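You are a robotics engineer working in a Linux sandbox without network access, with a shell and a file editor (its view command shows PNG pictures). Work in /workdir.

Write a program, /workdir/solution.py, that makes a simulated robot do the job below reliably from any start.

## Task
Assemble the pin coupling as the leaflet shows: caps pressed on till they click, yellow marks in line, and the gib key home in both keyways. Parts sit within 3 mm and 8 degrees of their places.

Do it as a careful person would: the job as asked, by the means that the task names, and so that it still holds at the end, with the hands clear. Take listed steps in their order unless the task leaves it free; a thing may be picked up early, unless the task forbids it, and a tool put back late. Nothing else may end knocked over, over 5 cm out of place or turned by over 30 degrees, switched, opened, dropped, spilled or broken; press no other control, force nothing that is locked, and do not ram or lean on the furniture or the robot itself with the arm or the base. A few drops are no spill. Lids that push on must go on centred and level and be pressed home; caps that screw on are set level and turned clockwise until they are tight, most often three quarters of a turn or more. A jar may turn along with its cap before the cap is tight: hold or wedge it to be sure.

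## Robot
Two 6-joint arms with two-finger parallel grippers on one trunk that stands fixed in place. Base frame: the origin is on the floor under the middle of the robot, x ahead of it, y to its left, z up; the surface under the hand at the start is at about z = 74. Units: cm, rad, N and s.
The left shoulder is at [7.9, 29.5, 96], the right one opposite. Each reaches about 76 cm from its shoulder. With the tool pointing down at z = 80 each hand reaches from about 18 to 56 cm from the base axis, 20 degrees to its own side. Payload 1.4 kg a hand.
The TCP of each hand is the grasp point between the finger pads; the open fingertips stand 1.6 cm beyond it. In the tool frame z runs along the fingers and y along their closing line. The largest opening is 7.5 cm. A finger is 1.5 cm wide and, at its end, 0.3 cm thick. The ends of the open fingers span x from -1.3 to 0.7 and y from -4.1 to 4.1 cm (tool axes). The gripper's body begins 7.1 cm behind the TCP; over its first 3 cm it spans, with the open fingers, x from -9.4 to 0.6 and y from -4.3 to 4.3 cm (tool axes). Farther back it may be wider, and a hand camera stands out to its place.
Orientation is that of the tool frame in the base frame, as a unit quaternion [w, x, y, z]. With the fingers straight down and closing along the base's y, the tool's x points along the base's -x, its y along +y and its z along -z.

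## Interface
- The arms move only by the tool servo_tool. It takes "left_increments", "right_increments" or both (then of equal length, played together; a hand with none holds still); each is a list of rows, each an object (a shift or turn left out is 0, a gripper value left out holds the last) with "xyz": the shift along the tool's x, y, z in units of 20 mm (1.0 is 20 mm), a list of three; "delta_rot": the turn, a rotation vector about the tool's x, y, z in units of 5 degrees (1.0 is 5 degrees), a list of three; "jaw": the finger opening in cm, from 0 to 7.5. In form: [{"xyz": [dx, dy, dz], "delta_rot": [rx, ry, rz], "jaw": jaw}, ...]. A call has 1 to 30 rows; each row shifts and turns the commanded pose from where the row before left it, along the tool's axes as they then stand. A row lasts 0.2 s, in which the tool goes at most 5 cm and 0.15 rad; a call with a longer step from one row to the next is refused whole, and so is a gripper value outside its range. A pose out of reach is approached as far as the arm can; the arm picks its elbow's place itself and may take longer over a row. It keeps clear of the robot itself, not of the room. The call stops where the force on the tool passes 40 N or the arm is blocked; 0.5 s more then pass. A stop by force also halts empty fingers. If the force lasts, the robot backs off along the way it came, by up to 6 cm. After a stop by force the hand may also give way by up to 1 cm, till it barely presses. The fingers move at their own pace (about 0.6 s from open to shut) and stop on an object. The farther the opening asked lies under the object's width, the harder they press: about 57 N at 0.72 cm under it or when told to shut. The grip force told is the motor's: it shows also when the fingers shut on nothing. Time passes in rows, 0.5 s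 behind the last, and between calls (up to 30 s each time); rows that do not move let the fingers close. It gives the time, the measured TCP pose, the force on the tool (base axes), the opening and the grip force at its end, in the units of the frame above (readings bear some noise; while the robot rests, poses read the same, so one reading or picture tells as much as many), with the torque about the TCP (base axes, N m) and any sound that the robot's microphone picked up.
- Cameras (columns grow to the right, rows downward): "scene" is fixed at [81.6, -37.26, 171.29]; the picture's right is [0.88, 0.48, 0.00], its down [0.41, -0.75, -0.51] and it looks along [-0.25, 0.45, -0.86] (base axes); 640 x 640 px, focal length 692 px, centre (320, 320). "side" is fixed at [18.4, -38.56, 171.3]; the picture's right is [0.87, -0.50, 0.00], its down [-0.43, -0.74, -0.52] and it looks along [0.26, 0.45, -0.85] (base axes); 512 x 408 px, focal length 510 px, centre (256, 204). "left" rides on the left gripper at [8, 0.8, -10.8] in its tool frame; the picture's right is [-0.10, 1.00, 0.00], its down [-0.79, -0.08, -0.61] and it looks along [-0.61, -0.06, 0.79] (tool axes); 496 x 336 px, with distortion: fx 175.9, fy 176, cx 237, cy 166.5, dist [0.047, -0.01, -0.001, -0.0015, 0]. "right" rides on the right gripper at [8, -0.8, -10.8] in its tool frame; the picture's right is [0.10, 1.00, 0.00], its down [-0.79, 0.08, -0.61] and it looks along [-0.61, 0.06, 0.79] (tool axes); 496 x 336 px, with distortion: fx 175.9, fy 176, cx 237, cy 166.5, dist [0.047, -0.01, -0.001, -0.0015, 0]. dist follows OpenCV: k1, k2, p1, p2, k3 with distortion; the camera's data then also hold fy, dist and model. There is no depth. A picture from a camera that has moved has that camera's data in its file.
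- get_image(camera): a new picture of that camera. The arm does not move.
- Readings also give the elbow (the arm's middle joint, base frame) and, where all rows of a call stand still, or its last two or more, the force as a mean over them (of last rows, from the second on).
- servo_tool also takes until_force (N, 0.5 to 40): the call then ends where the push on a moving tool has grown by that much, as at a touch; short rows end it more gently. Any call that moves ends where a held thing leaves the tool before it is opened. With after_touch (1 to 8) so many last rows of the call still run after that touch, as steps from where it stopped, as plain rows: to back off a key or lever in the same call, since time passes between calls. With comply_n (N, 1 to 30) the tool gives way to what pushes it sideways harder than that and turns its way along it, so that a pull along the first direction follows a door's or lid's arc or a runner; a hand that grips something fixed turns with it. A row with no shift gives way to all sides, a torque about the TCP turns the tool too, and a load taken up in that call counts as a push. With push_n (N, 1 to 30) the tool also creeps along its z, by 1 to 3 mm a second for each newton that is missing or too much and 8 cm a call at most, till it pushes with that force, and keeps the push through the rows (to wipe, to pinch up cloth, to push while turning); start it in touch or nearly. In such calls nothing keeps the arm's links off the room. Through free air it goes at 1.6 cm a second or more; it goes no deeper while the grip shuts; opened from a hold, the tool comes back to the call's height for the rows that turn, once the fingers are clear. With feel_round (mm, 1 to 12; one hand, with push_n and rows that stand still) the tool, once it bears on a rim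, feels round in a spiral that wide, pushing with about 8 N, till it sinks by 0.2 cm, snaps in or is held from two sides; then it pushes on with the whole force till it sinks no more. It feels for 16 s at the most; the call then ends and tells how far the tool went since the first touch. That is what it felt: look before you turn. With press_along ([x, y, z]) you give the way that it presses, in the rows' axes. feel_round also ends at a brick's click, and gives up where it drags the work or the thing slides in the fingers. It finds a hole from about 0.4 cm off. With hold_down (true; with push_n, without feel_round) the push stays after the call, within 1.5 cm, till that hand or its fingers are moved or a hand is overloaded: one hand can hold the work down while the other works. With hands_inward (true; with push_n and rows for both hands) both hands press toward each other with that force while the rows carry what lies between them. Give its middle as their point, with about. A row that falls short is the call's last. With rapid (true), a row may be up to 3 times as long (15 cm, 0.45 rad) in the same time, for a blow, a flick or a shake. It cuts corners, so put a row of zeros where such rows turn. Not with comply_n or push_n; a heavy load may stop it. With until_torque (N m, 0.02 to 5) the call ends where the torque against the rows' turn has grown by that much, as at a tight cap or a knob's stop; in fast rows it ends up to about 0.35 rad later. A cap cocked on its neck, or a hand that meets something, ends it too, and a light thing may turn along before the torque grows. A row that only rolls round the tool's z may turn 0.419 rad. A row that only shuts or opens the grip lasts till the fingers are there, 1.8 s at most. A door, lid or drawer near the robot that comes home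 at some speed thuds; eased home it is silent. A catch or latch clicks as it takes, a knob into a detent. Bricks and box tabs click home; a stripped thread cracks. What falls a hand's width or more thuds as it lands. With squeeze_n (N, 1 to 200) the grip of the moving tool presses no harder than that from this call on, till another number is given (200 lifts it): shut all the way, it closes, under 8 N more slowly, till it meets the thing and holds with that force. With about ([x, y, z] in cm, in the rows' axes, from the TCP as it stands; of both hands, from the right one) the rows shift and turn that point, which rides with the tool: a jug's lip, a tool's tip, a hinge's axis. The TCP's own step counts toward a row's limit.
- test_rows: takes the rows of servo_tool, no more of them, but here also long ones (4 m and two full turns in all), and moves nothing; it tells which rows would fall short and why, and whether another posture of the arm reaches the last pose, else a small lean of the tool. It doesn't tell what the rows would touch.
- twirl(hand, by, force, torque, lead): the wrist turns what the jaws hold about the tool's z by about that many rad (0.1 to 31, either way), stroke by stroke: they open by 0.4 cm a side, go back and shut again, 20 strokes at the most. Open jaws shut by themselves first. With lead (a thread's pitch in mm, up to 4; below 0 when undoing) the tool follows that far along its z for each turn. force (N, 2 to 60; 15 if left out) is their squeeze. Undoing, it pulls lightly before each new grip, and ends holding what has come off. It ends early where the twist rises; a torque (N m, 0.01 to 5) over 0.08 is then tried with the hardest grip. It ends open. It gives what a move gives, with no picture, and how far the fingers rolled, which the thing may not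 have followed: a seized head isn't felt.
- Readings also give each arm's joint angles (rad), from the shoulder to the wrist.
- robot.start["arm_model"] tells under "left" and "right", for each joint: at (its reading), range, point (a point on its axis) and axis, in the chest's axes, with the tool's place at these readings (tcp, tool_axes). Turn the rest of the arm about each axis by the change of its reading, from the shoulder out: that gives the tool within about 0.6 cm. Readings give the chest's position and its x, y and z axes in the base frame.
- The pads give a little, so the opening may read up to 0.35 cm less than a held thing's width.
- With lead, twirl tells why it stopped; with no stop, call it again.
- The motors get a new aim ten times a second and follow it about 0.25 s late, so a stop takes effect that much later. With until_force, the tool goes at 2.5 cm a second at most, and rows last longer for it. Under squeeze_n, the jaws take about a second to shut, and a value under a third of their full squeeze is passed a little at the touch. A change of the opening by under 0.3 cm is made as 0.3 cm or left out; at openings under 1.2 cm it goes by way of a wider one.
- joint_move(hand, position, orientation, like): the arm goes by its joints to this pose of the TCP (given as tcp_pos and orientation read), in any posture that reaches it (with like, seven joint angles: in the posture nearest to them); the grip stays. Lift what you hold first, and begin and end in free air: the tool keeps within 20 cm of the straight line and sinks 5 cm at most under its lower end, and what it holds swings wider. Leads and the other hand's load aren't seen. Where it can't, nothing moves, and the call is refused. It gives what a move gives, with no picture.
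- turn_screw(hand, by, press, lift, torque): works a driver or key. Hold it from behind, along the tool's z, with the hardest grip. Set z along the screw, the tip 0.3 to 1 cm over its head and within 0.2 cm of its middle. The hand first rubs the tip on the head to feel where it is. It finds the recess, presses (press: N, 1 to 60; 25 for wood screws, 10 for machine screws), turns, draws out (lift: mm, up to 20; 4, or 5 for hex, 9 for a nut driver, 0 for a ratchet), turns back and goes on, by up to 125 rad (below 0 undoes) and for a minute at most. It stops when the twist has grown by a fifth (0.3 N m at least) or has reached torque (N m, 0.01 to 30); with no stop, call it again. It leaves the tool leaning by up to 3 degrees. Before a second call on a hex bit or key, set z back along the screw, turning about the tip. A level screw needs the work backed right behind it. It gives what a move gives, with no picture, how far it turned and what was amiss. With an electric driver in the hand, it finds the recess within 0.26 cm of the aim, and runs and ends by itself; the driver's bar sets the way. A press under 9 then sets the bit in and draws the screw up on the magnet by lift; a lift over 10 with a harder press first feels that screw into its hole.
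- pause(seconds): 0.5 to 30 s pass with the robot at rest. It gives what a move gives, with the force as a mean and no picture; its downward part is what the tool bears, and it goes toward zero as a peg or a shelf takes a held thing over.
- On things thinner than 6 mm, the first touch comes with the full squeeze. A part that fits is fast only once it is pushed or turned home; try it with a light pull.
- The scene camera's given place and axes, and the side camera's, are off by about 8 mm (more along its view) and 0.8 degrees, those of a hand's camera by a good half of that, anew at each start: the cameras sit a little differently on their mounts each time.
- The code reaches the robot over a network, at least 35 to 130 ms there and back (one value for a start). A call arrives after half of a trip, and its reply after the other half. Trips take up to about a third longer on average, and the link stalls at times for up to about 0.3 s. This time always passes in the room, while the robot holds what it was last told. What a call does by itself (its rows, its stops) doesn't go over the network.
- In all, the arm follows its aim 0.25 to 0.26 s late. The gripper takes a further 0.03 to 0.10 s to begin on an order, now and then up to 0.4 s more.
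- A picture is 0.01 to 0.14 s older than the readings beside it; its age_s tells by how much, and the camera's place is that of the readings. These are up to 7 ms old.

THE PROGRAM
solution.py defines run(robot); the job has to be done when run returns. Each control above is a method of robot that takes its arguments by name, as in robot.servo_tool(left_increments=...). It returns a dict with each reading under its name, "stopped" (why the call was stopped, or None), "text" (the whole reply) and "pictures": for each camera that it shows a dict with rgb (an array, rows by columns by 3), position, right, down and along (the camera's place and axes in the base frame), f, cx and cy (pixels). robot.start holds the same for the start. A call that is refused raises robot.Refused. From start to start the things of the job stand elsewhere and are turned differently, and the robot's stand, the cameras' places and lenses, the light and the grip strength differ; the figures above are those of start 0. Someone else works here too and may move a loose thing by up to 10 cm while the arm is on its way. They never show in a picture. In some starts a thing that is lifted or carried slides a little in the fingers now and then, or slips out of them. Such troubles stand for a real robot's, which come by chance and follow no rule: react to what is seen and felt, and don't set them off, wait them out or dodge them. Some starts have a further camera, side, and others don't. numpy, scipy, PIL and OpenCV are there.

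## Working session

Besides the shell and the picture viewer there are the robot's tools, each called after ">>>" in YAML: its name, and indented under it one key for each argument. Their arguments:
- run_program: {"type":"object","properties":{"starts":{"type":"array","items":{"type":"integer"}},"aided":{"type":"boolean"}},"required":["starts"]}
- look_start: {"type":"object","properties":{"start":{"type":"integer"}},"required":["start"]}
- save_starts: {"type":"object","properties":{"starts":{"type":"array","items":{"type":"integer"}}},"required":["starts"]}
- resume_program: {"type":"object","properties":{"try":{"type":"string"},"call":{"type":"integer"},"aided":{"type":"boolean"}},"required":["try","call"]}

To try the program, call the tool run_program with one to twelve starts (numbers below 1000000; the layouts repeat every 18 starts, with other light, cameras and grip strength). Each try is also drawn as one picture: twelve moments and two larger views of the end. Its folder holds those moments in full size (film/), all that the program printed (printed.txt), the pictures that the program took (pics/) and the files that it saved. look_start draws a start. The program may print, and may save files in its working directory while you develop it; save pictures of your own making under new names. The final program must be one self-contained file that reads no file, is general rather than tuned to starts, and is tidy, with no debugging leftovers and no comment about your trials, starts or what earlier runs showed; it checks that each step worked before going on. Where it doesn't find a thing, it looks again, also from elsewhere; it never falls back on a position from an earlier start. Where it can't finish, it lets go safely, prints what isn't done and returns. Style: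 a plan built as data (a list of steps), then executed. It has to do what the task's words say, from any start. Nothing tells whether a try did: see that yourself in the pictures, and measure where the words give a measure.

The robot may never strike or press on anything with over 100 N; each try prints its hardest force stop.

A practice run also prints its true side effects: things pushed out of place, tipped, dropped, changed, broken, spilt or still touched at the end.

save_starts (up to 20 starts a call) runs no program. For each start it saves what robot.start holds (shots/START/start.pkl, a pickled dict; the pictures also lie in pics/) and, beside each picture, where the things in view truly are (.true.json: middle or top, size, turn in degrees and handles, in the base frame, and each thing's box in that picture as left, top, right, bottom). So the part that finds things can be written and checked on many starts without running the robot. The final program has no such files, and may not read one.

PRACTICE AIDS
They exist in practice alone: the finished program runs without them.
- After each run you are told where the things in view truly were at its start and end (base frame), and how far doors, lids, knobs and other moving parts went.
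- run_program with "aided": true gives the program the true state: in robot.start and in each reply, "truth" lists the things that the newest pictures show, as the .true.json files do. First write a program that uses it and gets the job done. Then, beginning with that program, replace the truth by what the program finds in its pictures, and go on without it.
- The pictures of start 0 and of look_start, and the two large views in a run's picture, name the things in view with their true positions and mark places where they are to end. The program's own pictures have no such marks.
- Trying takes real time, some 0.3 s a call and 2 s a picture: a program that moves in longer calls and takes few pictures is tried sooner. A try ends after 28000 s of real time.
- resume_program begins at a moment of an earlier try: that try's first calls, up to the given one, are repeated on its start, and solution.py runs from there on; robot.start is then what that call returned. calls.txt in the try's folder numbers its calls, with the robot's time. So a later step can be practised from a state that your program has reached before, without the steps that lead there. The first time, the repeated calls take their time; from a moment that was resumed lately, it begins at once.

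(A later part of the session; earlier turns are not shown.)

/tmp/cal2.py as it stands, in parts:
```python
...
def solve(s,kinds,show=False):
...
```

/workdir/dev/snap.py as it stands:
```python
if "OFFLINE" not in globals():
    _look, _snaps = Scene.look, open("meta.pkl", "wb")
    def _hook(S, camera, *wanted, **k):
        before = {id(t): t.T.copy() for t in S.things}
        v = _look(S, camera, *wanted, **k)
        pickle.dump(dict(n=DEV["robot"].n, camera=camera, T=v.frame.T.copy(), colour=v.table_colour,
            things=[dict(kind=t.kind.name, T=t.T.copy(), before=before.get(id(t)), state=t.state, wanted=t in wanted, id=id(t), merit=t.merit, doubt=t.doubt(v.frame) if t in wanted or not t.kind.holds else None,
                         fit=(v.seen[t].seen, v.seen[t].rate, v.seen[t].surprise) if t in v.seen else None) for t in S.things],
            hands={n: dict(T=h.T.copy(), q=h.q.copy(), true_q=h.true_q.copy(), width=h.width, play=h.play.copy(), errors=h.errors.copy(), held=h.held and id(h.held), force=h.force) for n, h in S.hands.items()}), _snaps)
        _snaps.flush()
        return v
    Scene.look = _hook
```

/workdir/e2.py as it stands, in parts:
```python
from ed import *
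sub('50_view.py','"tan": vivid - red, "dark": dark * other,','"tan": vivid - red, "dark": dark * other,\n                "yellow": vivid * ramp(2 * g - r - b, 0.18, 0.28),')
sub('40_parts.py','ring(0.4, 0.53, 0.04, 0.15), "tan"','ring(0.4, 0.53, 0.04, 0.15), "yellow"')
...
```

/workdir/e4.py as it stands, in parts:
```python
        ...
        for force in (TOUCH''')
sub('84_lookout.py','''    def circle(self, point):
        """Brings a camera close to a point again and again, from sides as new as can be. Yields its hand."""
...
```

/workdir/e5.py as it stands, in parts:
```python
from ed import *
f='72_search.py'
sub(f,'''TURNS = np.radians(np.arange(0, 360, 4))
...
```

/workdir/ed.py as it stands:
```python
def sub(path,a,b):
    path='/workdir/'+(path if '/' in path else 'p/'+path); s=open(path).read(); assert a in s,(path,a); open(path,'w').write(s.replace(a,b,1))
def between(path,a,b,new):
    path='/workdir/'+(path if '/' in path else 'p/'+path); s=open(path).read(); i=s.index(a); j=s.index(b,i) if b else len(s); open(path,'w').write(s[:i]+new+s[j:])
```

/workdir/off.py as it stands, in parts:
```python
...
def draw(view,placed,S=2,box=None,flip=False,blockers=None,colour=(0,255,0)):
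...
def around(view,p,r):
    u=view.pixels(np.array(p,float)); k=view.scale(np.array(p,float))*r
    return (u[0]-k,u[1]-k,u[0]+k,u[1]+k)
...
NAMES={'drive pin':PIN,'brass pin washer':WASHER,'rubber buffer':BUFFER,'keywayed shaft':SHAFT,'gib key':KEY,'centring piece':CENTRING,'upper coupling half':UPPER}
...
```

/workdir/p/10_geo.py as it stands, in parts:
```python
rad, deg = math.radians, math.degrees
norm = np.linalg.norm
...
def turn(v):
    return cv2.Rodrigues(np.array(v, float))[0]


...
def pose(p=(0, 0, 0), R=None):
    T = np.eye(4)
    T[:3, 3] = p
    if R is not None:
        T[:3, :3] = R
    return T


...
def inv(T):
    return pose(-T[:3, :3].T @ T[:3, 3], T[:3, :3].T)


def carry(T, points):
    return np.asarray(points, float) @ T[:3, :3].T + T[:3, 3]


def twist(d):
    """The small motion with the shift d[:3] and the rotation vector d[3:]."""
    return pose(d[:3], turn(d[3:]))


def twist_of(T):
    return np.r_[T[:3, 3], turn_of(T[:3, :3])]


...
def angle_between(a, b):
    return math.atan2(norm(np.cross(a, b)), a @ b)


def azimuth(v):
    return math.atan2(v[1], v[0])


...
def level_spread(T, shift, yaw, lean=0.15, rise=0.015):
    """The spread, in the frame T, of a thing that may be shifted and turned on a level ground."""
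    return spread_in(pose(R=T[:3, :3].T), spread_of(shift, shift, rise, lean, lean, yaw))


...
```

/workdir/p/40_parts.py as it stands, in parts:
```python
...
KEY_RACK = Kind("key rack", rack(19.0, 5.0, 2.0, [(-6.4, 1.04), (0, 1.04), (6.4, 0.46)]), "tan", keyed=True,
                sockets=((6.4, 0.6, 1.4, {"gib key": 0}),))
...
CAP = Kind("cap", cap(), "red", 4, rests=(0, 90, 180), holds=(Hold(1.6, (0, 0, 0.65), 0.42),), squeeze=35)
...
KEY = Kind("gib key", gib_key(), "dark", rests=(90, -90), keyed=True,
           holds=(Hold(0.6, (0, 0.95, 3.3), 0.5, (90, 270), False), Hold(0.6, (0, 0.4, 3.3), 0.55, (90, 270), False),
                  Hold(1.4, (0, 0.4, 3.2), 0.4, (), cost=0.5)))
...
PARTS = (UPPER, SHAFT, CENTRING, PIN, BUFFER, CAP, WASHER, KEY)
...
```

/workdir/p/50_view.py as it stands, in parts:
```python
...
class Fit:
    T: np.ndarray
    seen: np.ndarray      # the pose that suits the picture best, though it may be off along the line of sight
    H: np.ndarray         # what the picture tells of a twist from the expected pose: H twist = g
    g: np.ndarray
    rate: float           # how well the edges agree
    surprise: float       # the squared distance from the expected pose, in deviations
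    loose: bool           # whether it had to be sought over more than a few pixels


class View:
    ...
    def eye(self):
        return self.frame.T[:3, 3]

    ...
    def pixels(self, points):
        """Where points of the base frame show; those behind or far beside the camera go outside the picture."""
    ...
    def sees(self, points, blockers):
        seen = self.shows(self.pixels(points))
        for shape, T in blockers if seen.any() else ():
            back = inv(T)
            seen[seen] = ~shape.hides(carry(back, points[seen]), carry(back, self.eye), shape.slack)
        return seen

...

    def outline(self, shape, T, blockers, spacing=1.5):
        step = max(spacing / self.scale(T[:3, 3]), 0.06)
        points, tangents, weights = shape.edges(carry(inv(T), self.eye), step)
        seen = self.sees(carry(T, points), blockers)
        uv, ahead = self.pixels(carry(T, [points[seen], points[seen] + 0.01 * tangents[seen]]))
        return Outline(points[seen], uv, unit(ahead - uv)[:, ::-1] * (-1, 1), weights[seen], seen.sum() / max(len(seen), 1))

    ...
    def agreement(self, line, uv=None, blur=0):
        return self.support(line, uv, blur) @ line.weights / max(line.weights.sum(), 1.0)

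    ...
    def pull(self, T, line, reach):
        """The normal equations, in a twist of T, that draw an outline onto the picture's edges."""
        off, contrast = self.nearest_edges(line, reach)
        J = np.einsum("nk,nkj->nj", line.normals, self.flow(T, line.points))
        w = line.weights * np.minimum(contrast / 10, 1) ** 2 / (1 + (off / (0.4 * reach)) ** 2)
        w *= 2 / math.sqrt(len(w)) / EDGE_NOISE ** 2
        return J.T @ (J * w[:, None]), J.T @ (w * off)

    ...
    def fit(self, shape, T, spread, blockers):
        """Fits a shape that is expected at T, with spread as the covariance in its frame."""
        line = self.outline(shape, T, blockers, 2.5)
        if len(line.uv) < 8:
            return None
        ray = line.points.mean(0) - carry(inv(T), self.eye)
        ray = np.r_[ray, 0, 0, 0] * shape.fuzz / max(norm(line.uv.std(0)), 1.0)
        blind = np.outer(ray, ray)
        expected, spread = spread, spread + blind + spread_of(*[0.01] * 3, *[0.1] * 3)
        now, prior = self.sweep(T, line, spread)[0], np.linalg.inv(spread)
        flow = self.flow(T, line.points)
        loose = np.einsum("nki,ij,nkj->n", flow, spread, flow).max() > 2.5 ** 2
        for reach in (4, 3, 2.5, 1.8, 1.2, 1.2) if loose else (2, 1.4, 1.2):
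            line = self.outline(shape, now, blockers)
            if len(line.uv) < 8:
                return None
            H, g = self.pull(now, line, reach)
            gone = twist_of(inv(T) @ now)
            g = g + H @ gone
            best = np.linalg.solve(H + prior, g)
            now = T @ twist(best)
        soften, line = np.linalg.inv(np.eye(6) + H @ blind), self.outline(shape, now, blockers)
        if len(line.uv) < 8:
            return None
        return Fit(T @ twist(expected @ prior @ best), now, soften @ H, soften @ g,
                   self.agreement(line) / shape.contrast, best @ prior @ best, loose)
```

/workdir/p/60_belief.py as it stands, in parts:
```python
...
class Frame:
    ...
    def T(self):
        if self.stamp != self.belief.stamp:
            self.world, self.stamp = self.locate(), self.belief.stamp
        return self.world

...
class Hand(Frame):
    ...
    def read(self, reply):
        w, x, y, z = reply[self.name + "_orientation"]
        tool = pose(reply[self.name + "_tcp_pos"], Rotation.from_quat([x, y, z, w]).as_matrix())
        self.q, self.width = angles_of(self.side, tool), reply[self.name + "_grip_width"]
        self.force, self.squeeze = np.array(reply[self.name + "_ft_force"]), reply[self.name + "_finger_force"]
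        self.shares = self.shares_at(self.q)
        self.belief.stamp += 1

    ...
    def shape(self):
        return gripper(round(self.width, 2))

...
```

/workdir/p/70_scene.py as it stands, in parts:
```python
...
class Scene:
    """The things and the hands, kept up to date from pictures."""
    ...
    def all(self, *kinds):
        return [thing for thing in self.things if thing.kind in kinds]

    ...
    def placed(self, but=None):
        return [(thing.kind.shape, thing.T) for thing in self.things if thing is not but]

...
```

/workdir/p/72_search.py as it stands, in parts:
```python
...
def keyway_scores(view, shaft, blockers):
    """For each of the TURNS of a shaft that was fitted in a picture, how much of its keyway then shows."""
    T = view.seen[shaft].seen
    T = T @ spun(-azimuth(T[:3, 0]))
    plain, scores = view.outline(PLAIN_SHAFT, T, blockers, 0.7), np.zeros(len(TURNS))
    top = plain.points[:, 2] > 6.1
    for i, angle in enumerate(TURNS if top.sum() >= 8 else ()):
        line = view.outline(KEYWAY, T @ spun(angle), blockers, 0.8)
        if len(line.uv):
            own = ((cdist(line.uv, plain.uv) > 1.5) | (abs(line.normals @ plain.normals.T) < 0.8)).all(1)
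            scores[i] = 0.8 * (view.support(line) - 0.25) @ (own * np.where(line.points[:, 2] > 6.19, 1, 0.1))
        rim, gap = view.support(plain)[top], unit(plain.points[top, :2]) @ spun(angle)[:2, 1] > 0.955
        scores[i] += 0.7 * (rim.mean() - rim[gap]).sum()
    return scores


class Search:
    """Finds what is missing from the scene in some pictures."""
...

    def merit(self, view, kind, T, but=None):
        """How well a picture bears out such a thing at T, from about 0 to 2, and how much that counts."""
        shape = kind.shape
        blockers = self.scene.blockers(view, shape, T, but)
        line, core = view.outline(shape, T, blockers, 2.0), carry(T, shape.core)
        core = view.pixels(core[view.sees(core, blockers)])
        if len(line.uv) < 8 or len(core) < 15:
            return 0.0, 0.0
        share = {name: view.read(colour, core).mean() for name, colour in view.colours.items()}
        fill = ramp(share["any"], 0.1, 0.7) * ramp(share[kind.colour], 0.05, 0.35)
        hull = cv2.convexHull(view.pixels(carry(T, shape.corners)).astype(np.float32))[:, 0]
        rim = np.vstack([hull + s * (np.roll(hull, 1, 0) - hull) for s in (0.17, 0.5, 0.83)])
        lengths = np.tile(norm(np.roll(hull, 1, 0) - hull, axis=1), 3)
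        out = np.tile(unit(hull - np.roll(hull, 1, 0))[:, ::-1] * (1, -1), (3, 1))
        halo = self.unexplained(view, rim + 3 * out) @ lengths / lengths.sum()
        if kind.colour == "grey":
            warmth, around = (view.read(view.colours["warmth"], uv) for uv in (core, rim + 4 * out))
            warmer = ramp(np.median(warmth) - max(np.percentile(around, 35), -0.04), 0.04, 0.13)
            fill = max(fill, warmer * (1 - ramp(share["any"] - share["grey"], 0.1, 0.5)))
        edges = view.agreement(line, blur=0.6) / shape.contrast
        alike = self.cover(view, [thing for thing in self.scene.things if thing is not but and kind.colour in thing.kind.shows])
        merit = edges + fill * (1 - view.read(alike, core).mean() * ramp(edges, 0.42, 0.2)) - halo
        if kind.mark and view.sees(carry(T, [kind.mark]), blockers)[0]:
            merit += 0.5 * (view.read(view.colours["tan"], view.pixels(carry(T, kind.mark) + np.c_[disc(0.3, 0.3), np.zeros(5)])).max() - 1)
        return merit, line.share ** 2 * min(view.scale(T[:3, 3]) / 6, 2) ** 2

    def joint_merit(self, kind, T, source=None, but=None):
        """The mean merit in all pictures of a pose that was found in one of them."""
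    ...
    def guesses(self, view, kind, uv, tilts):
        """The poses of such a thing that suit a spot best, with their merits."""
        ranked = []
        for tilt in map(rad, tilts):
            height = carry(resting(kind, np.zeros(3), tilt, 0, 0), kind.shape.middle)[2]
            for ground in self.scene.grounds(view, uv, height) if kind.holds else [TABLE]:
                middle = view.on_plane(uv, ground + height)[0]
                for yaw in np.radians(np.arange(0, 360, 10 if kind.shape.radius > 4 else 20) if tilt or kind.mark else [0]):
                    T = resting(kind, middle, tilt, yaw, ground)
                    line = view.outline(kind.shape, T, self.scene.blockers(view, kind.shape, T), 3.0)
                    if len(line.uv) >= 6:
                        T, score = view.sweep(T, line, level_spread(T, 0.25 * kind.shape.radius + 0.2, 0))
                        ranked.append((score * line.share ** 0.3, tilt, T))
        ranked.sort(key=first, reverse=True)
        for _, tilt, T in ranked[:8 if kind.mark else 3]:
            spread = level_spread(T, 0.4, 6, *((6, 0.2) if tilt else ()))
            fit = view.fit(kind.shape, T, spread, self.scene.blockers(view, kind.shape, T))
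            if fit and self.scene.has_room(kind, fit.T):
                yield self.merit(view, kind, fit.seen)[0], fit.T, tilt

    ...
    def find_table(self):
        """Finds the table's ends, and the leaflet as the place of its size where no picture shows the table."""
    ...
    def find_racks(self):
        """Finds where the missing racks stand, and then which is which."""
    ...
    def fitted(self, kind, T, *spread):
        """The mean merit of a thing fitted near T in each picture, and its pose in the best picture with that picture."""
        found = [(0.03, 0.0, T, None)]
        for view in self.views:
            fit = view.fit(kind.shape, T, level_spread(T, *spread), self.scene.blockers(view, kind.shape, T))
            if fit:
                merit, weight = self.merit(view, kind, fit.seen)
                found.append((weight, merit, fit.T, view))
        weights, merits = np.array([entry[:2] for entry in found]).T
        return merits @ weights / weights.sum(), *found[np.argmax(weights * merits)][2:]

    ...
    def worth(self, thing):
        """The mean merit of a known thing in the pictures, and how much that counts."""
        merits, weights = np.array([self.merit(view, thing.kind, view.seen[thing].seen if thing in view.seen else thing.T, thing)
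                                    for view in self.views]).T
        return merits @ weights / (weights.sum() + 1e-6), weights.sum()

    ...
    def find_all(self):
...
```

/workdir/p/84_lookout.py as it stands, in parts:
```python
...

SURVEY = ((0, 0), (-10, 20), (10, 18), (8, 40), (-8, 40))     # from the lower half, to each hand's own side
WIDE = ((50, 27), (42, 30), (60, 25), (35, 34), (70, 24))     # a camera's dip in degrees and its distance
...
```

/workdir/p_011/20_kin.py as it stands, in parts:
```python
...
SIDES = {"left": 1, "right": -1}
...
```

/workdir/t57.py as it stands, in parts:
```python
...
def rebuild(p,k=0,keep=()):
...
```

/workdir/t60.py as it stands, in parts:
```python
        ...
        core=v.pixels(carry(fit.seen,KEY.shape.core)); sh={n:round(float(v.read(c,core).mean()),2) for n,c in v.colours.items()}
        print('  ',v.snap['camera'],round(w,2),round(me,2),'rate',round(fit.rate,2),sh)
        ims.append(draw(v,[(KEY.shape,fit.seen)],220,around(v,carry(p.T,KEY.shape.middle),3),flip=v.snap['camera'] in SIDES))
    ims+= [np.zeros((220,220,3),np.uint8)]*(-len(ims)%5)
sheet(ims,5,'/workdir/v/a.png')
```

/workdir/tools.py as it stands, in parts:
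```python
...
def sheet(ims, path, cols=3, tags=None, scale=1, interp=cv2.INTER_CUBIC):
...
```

```bash
cd /workdir && sed -i "s#sheet(ims,5,'/workdir/v/a.png')#sheet(ims,'/workdir/v/a.png',5)#; s#'rate',round(fit.rate,2),sh)#'rate',round(fit.rate,2))#; s#draw(v,\[(KEY.shape,fit.seen)\],220#draw(v,[(KEY.shape,fit.seen)]+S.placed(),260#; s#220,220#260,260#" t60.py && python3 t60.py key 011_start59 011_start60 011_start66 011_start58 >/dev/null
```

```text
(no output)
```

View /workdir/v/a.png

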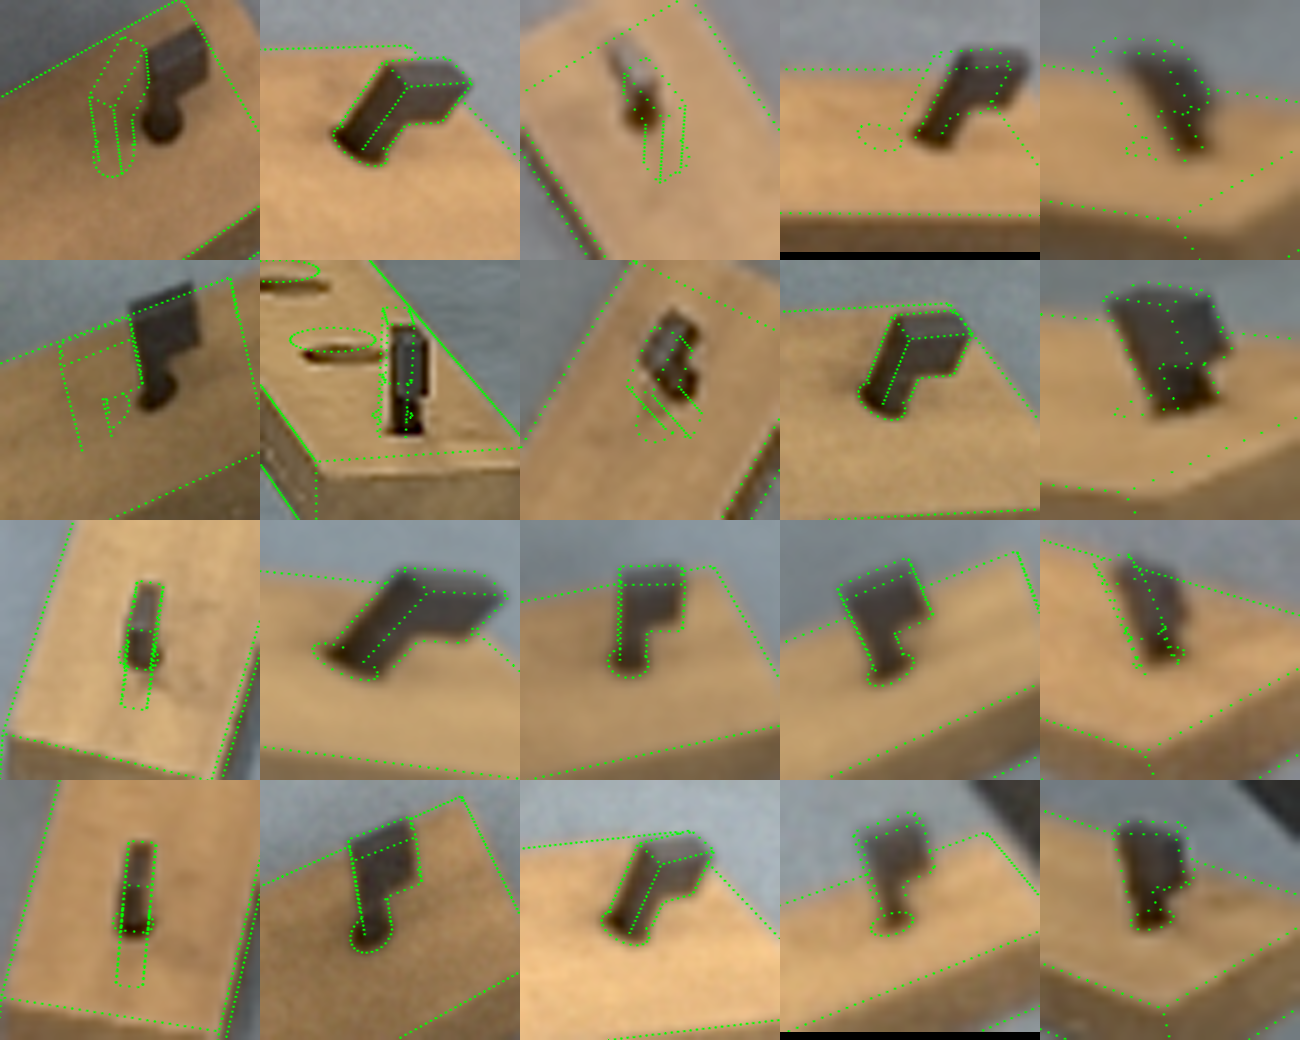

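```bash
cd /workdir && cat > t61.py <<'E'
exec(open('/workdir/t57.py').read().split("if __name__")[0])
ims=[]
for run in sys.argv[1:]:
    S,views,truth=rebuild('runs/'+run,0); se=Search(S,views); se.find_table()
    f=Search.fitted; sg=Scene.sight
    def fitted(s,kind,T,*sp):
        r=f(s,kind,T,*sp)
        if kind is KEY_RACK and r[0]>1: print('fitted',T[:2,3],round(deg(azimuth(T[:3,0]))),'->',round(r[0],2),r[1][:2,3],round(deg(azimuth(r[1][:3,0])),1),r[2].snap['camera'],r[2].snap['n'])
        return r
    def sight(s,v,t,*a):
        r=sg(s,v,t,*a)
        if t.kind is KEY_RACK: print('  sight',v.snap['camera'],v.snap['n'],r and (round(r.rate,2),round(r.surprise,1)),t.T[:2,3],round(deg(azimuth(t.T[:3,0])),1))
        return r
    Search.fitted=fitted; Scene.sight=sight; se.find_racks(); Search.fitted=f; Scene.sight=sg
    rack=S.all(KEY_RACK)[0]
    vs=sorted(views,key=lambda v:-se.merit(v,KEY_RACK,rack.T,rack)[1])[:6]
    for v in vs: ims.append(draw(v,S.placed(),430,around(v,rack.middle,12),flip=v.snap['camera'] in SIDES))
sheet(ims,'/workdir/v/a.png',3)
E
python3 t61.py 011_start59 011_start60
```

```text
fitted [27. 21.] 90 -> 1.45 [26.94 21.  ] 89.8 left 11
fitted [27. 21.] -90 -> 1.43 [26.94 21.04] -90.2 left 11
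fitted [36. 21.] 90 -> 1.43 [35.75 20.68] 90.1 left 5
fitted [36. 21.] -90 -> 1.19 [37.16 21.51] -90.5 left 11
fitted [44. 21.] 90 -> 1.79 [44.15 22.05] 92.2 left 9
fitted [44. 21.] -90 -> 1.86 [44.14 22.05] -87.7 left 9
  sight left 9 (np.float64(0.92), np.float64(6.0)) [44.24 21.99] -88.1
  sight scene 24 None [44.24 21.99] -88.1
  sight side 25 (np.float64(0.6), np.float64(1.3)) [44.22 21.97] -88.0
  sight left 3 None [44.22 21.97] -88.0
  sight left 5 (np.float64(0.63), np.float64(4.2)) [44.22 21.98] -88.0
  sight left 7 (np.float64(0.64), np.float64(1.2)) [44.22 21.98] -88.0
  sight left 11 (np.float64(0.57), np.float64(2.5)) [44.22 21.98] -88.0
  sight right 13 (np.float64(0.64), np.float64(0.8)) [44.22 21.98] -88.0
  sight right 15 (np.float64(0.65), np.float64(1.3)) [44.22 21.98] -88.0
  sight right 17 (np.float64(0.54), np.float64(0.4)) [44.22 21.99] -88.0
  sight right 19 None [44.22 21.99] -88.0
  sight right 21 None [44.22 21.99] -88.0
fitted [52. 18.] 90 -> 1.55 [51.27 18.05] 88.5 left 10
fitted [52. 18.] -90 -> 1.54 [51.28 18.07] -91.5 left 10
fitted [43. 26.] 90 -> 1.62 [42.94 26.59] 89.9 left 10
fitted [43. 26.] -90 -> 1.63 [42.94 26.58] -90.1 left 10
fitted [62. 32.] 96 -> 1.8 [61.81 32.82] 98.2 left 8
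fitted [62. 32.] -84 -> 1.85 [61.81 32.81] -81.8 left 8
  sight left 8 (np.float64(0.92), np.float64(0.5)) [61.79 32.76] -81.9
  sight scene 23 (np.float64(0.67), np.float64(4.2)) [61.69 32.8 ] -81.9
  sight side 24 (np.float64(0.63), np.float64(3.4)) [61.72 32.8 ] -82.0
  sight left 2 None [61.72 32.8 ] -82.0
  sight left 4 (np.float64(0.64), np.float64(12.9)) [61.73 32.79] -82.0
  sight left 6 (np.float64(0.56), np.float64(2.1)) [61.73 32.81] -82.1
  sight left 10 (np.float64(0.59), np.float64(4.4)) [61.74 32.8 ] -82.1
  sight right 12 (np.float64(0.72), np.float64(1.7)) [61.74 32.8 ] -82.1
  sight right 14 (np.float64(0.72), np.float64(4.2)) [61.75 32.8 ] -82.1
  sight right 16 (np.float64(0.65), np.float64(0.6)) [61.75 32.8 ] -82.1
  sight right 18 None [61.75 32.8 ] -82.1
  sight right 20 None [61.75 32.8 ] -82.1
```

View /workdir/v/a.png

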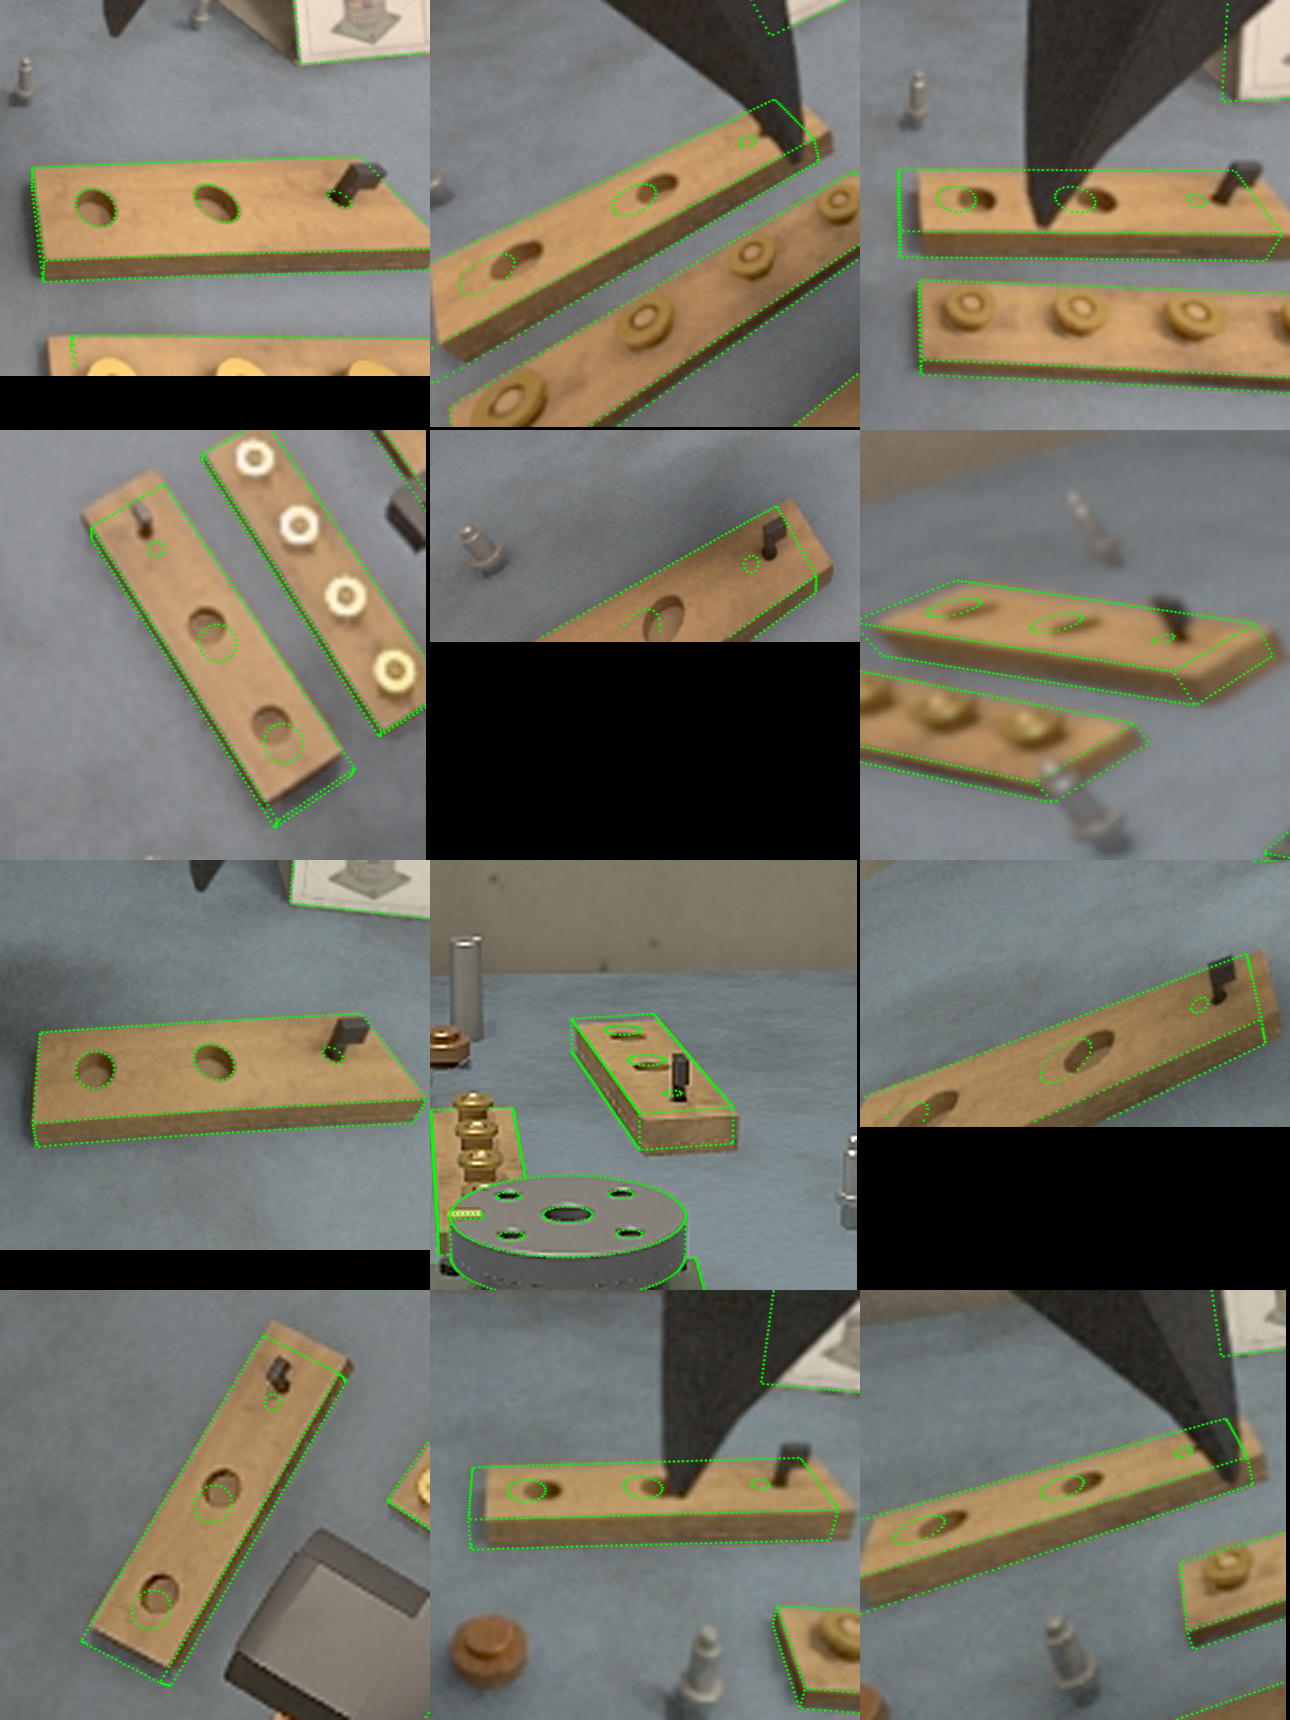

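```bash
cd /workdir && cat > e6.py <<'E'
from ed import *
sub('50_view.py','''    seen: np.ndarray      # the pose that suits the picture best, though it may be off along the line of sight''',
'''    seen: np.ndarray      # the pose in the camera's frame that suits the picture best; it may be off along the line of sight''')
sub('50_view.py','''    def outline(self, shape, T, blockers, spacing=1.5):
        step''','''    def shown(self, fit):
        return self.frame.T @ fit.seen

    def outline(self, shape, T, blockers, spacing=1.5, shown=None):
        """The edges in view of a shape at T, in the pixels that they have at the pose shown."""
        step''')
sub('50_view.py','''self.pixels(carry(T, [points[seen], points''','''self.pixels(carry(T if shown is None else shown, [points[seen], points''')
between('50_view.py','''        for reach in (4, 3, 2.5, 1.8, 1.2, 1.2) if loose''','''                   self.agreement(line) / shape.contrast''','''        best = twist_of(inv(T) @ now)
        for reach in (4, 3, 2.5, 1.8, 1.2, 1.2, 0) if loose else (2, 1.4, 1.2, 0):
            now, truly = T @ twist(best), T @ twist(expected @ prior @ best)
            line = self.outline(shape, truly, blockers, shown=now)
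            if len(line.uv) < 8:
                return None
            if reach:
                H, g = self.pull(now, line, reach)
                g = g + H @ best
                best = np.linalg.solve(H + prior, g)
        soften = np.linalg.inv(np.eye(6) + H @ blind)
        return Fit(truly, inv(self.frame.T) @ now, soften @ H, soften @ g,
''')
sub('72_search.py','T = view.seen[shaft].seen\n','T = view.shown(view.seen[shaft])\n')
sub('72_search.py','''    def merit(self, view, kind, T, but=None):''','''    def merit(self, view, kind, T, but=None, fit=None):''')
sub('72_search.py','''        shape = kind.shape
        blockers = self.scene.blockers(view, shape, T, but)
        line, core = view.outline(shape, T, blockers, 2.0), carry(T, shape.core)
        core = view.pixels(core[view.sees(core, blockers)])
''','''        shape, shown = kind.shape, view.shown(fit) if fit else T
        blockers = self.scene.blockers(view, shape, T, but)
        line = view.outline(shape, T, blockers, 2.0, shown)
        core = view.pixels(carry(shown, shape.core[view.sees(carry(T, shape.core), blockers)]))
''')
sub('72_search.py','hull = cv2.convexHull(view.pixels(carry(T, shape.corners))','hull = cv2.convexHull(view.pixels(carry(shown, shape.corners))')
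sub('72_search.py','view.pixels(carry(T, kind.mark) + np.c_','view.pixels(carry(shown, kind.mark) + np.c_')
sub('72_search.py','yield self.merit(view, kind, fit.seen)[0], fit.T, tilt','yield self.merit(view, kind, fit.T, fit=fit)[0], fit.T, tilt')
sub('72_search.py','merit, weight = self.merit(view, kind, fit.seen)','merit, weight = self.merit(view, kind, fit.T, fit=fit)')
sub('72_search.py','''np.array([self.merit(view, thing.kind, view.seen[thing].seen if thing in view.seen else thing.T, thing)
                                    for view in self.views]).T''','''np.array([self.merit(view, thing.kind, thing.T, thing, view.seen.get(thing)) for view in self.views]).T''')
sub('./dev/snap.py','fit=(v.seen[t].seen,','fit=(v.shown(v.seen[t]),')
E
cat ed.py; python3 e6.py && sed -n '/def fit(/,$p' p/50_view.py
```

```text
def sub(path,a,b):
    path='/workdir/'+(path if '/' in path else 'p/'+path); s=open(path).read(); assert a in s,(path,a); open(path,'w').write(s.replace(a,b,1))
def between(path,a,b,new):
    path='/workdir/'+(path if '/' in path else 'p/'+path); s=open(path).read(); i=s.index(a); j=s.index(b,i) if b else len(s); open(path,'w').write(s[:i]+new+s[j:])
    def fit(self, shape, T, spread, blockers):
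        """Fits a shape that is expected at T, with spread as the covariance in its frame."""
        line = self.outline(shape, T, blockers, 2.5)
        if len(line.uv) < 8:
            return None
        ray = line.points.mean(0) - carry(inv(T), self.eye)
        ray = np.r_[ray, 0, 0, 0] * shape.fuzz / max(norm(line.uv.std(0)), 1.0)
        blind = np.outer(ray, ray)
        expected, spread = spread, spread + blind + spread_of(*[0.01] * 3, *[0.1] * 3)
        now, prior = self.sweep(T, line, spread)[0], np.linalg.inv(spread)
        flow = self.flow(T, line.points)
        loose = np.einsum("nki,ij,nkj->n", flow, spread, flow).max() > 2.5 ** 2
        best = twist_of(inv(T) @ now)
        for reach in (4, 3, 2.5, 1.8, 1.2, 1.2, 0) if loose else (2, 1.4, 1.2, 0):
            now, truly = T @ twist(best), T @ twist(expected @ prior @ best)
            line = self.outline(shape, truly, blockers, shown=now)
            if len(line.uv) < 8:
                return None
            if reach:
                H, g = self.pull(now, line, reach)
                g = g + H @ best
                best = np.linalg.solve(H + prior, g)
        soften = np.linalg.inv(np.eye(6) + H @ blind)
        return Fit(truly, inv(self.frame.T) @ now, soften @ H, soften @ g,
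                   self.agreement(line) / shape.contrast, best @ prior @ best, loose)
```

```bash
cd /workdir && python3 - <<'E'
from ed import *
sub('84_lookout.py','SURVEY = ((0, 0), (-10, 20), (10, 18), (8, 40), (-8, 40))     #','SURVEY = ((0, 0), (10, 18), (8, 40), (-8, 40), (-10, 20), (-24, 18))     #')
E
(timeout 500 python3 t57.py 011_start{54,55,57,58,61,62} > /tmp/d1.txt 2>&1 &) ; timeout 500 python3 t57.py 011_start{59,60,64,66,68,69}; sleep 30; cat /tmp/d1.txt
```

```text
011_start59 12 51 s worst 0.18 lack {'shaft': -1, 'pin': -1, 'gib key': 1} ['no gib key', 'miss pin [20.46 20.83 76.2 ] tilt 0'] low [('washer', 1.26), ('pin', 1.17), ('pin', 1.15), ('pin', 1.0), ('pin', 1.11)]
011_start60 12 44 s worst 0.26 lack {'gib key': 1} ['no gib key'] low [('pin', 1.19)]
011_start64 12 16 s worst 0.56 lack {'washer': -4} ['yaw gib key -6'] low [('washer', 1.15), ('washer', 1.12), ('washer', 1.02), ('washer', 1.26), ('washer', 1.01)]
011_start66 12 15 s worst 0.70 lack {'gib key': 1} ['tilt centring piece 0 vs 43', 'no gib key'] low [('pin', 1.3)]
011_start68 12 9 s worst 0.18 lack {} [] low []
011_start69 12 50 s worst 0.51 lack {} ['yaw gib key -15'] low [('washer', 1.29), ('gib key', 1.27), ('pin', 1.06)]
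011_start54 12 8 s worst 0.56 lack {} [] low []
011_start55 12 27 s worst 0.26 lack {'pin': -1} ['miss pin [59.34  1.57 74.8 ] tilt 104', 'yaw gib key 6'] low [('pin', 1.23), ('pin', 1.12), ('pin', 1.13)]
011_start57 12 9 s worst 0.21 lack {} ['yaw gib key 7'] low []
011_start58 12 31 s worst 0.66 lack {} ['miss pin [43.3   7.27 75.  ] tilt 75'] low [('pin', 1.01)]
011_start61 12 19 s worst 0.44 lack {} ['tilt centring piece 30 vs 0', 'yaw gib key 30'] low [('gib key', 1.25)]
011_start62 12 16 s worst 0.30 lack {'centring piece': -1} ['yaw gib key -26'] low [('centring piece', 1.08)]
```

```bash
cd /workdir && cat t58.py; cat > t62.py <<'E'
"t62.py RUN ... : after the search, show the badly explained truths (fit at the true pose) and the false finds"
exec(open('/workdir/t57.py').read().split("if __name__")[0])
ims=[];tags=[]
def show(S,se,kind,T,thing,tag):
    row=[]
    for v in se.views:
        fit=v.fit(kind.shape,T,level_spread(T,.3,4,2,.1),S.blockers(v,kind.shape,T,thing))
        if fit:
            me,w=se.merit(v,kind,fit.T,thing,fit); row.append((w,me,fit,v))
    row=sorted(row,key=lambda e:-e[0])[:5]
    print(tag,kind.name,T[:3,3],[(v.snap['camera'],round(float(w),1),round(float(me),2),round(float(f.rate),2)) for w,me,f,v in row])
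    for w,me,fit,v in row:
        ims.append(draw(v,[(kind.shape,v.shown(fit))],240,around(v,carry(T,kind.shape.middle),4),flip=v.snap['camera'] in SIDES)); tags.append(f'{tag} {kind.name} {me:.2f}')
    for _ in range(-len(ims)%5): ims.append(np.zeros((240,240,3),np.uint8)); tags.append('')
for run in sys.argv[1:]:
    S,views,truth=rebuild('runs/'+run,0); se=Search(S,views); se.find_all()
    d=[(t,min(S.all(NAMES.get(t['name'],CAP)),key=lambda x:norm(x.middle-t['centre']),default=None)) for t in truth]
    sh=np.median([x.middle-t['centre'] for t,x in d if x],axis=0)*(1,1,0)
    for t,x in d:
        k=NAMES.get(t['name'],CAP)
        if k is not KEY and (not x or norm(x.middle-t['centre']-sh)>1.5 or abs(deg(angle_between(x.T[:3,2],Z))-t['tilt'])%170>15):
            best=None
            for yaw in np.radians(np.arange(0,360,15) if t['tilt']>5 else [0]):
                Rr=turn(yaw*Z)@turn(rad(t['tilt'])*Y); T=pose(t['centre']+sh-Rr@k.shape.middle,Rr)
                T=pose(T[:3,3],Rr); m=se.joint_merit(k,T,but=x if x and norm(x.middle-t['centre']-sh)<1.5 else None)
                if not best or m>best[0]: best=(m,T)
            show(S,se,k,best[1],x if x and norm(x.middle-t['centre']-sh)<1.5 else None,run[-2:]+' TRUE')
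    for x in S.all(*PARTS):
        if x.kind is not CAP and not any(y is x and norm(x.middle-t['centre']-sh)<1.5 for t,y in d): show(S,se,x.kind,x.T,x,run[-2:]+' FALSE')
sheet(ims,'/workdir/v/'+os.environ.get('OUT','a')+'.png',5,tags)
E
sed -i '1a import os' t62.py; (OUT=b python3 t62.py 011_start59 011_start62 011_start66 > /tmp/d1.txt 2>&1 &); python3 t62.py 011_start55 011_start58 011_start64 011_start61; sleep 5; cat /tmp/d1.txt
```

```text
"false and weak finds of searches, as crops"
exec(open('/workdir/t57.py').read().split("if __name__")[0])
ims=[];tags=[]; ad=Search.admit
for a in sys.argv[1:]:
    run,k,*keep=(a+':0' if ':' not in a else a).split(':'); S,views,truth=rebuild('runs/'+run,int(k),keep); found=[]
    def adm(self,kind,T,spread,merit,source=None):
        t=ad(self,kind,T,spread,merit,source); found.append((t,t.T.copy(),merit,source,[self.merit(v,kind,v.seen[t].seen if t in v.seen else t.T,t) for v in views])); return t
    Search.admit=adm; Search(S,views).find_all()
    for t,T,m,src,ms in found:
        c=carry(T,t.kind.shape.middle)
        if t.kind is CAP and len(S.all(CAP))==4: continue
        if t.kind.holds and any(NAMES.get(x['name'],CAP) is t.kind and norm(c-x['centre'])<3.2 for x in truth): continue
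        if not t.kind.holds and (m>1.5 or t.kind is LEAFLET): continue
        v=src or views[int(np.argmax([w for _,w in ms]))]
        print(a[-2:],t.kind.name,c.round(),'tilt',round(deg(angle_between(T[:3,2],Z))),round(m,2),'src',views.index(v),[(i,round(float(x),1),round(float(w),2)) for i,(x,w) in enumerate(ms) if w>.02])
        ims.append(draw(v,[(t.kind.shape,T)],200,around(v,c,t.kind.shape.radius+4),flip=v.snap['camera'] in SIDES)); tags.append(f"{a[-2:]} {t.kind.name[:8]} {m:.2f}")
sheet(ims[:40],'v/a.png',8,tags[:40])
55 FALSE pin [47.74 37.17 75.43] [('left', 0.8, 0.31, 0.2), ('left', 0.6, 1.24, 0.25), ('scene', 0.5, 0.7, 0.25), ('right', 0.2, 1.18, 0.2), ('right', 0.1, 0.2, 0.28)]
58 TRUE pin [41.03  7.24 74.42] [('right', 1.3, 1.0, 0.06), ('scene', 0.9, 1.15, 0.22), ('left', 0.9, 1.15, 0.12), ('left', 0.8, 1.14, 0.17), ('right', 0.4, 1.31, 0.4)]
58 FALSE pin [ 66.27 -16.61  75.04] [('scene', 0.8, 1.05, 0.42), ('right', 0.8, 1.15, 0.57), ('right', 0.6, 1.36, 0.34), ('left', 0.4, 0.97, 0.26), ('left', 0.4, 0.36, 0.38)]
64 FALSE washer [50.94 -1.59 79.19] [('left', 1.2, 0.65, 0.64), ('right', 0.9, 0.54, 0.51), ('left', 0.8, 0.75, 0.71), ('side', 0.6, 0.72, 0.8), ('scene', 0.0, 0.0, 0.61)]
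64 FALSE washer [60.29 28.91 76.  ] [('left', 1.8, 1.68, 0.63), ('left', 1.3, 1.69, 0.68), ('scene', 0.8, 1.68, 0.68), ('side', 0.8, 0.78, 0.75), ('left', 0.6, 1.66, 0.72)]
64 FALSE washer [51.02 -1.88 79.2 ] [('scene', 1.0, 0.63, 0.62), ('left', 0.9, 0.78, 0.75), ('side', 0.8, 0.62, 0.69), ('left', 0.0, 0.0, 0.6), ('right', 0.0, 0.0, 0.48)]
64 FALSE washer [63.05 23.09 76.  ] [('left', 1.3, 1.72, 0.69), ('left', 1.1, 1.74, 0.72), ('scene', 0.9, 1.66, 0.64), ('side', 0.8, 0.86, 0.77), ('left', 0.5, 1.66, 0.7)]
61 TRUE centring piece [65.89 24.24 74.  ] [('left', 1.3, 1.86, 0.8), ('left', 0.8, 1.82, 0.79), ('left', 0.6, 1.69, 0.67), ('side', 0.6, 0.18, 0.67), ('left', 0.4, 1.63, 0.63)]
59 TRUE shaft [48.25 -0.48 74.  ] [('side', 0.0, 0.0, 0.37), ('left', 0.0, 0.0, 0.76), ('left', 0.0, 0.0, 0.6), ('left', 0.0, 0.0, 0.61), ('left', 0.0, 0.0, 0.54)]
59 TRUE pin [20.45 20.82 73.95] [('scene', 1.0, -0.06, 0.01), ('right', 0.9, 1.57, 0.56)]
59 FALSE shaft [50.03 -1.   74.  ] [('left', 0.4, 0.47, 0.46), ('right', 0.3, 0.13, 0.11), ('side', 0.3, 0.31, 0.28), ('left', 0.0, 0.0, 0.49), ('left', 0.0, 0.0, 0.48)]
59 FALSE shaft [48.37 -0.46 73.99] [('left', 1.1, 1.77, 0.76), ('left', 1.0, 1.7, 0.68), ('left', 0.7, 1.67, 0.66), ('left', 0.5, 1.66, 0.64), ('right', 0.5, 1.67, 0.66)]
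59 FALSE pin [ 49.33 -32.46  75.33] [('scene', 1.1, 0.46, 0.24), ('right', 0.9, 1.06, 0.57), ('right', 0.8, 0.68, 0.73), ('left', 0.4, 1.08, 0.42), ('left', 0.3, 1.33, 0.37)]
59 FALSE pin [53.8  -9.7  74.62] [('scene', 0.5, 1.29, 0.27), ('left', 0.4, 0.31, 0.3), ('side', 0.3, -0.03, -0.02), ('right', 0.2, 0.97, 0.44), ('left', 0.1, 0.99, 0.38)]
62 FALSE centring piece [48.01 20.38 75.12] [('left', 1.2, 1.52, 0.56), ('left', 0.5, 0.25, 0.24), ('scene', 0.1, 1.18, 0.56), ('right', 0.1, 1.58, 0.56), ('side', 0.0, 1.44, 0.45)]
66 TRUE centring piece [52.83 10.74 74.6 ] [('left', 1.9, 1.87, 0.85), ('left', 1.4, 1.79, 0.74), ('scene', 0.5, 1.27, 0.29), ('left', 0.4, 1.73, 0.69), ('left', 0.2, 1.92, 0.87)]
```

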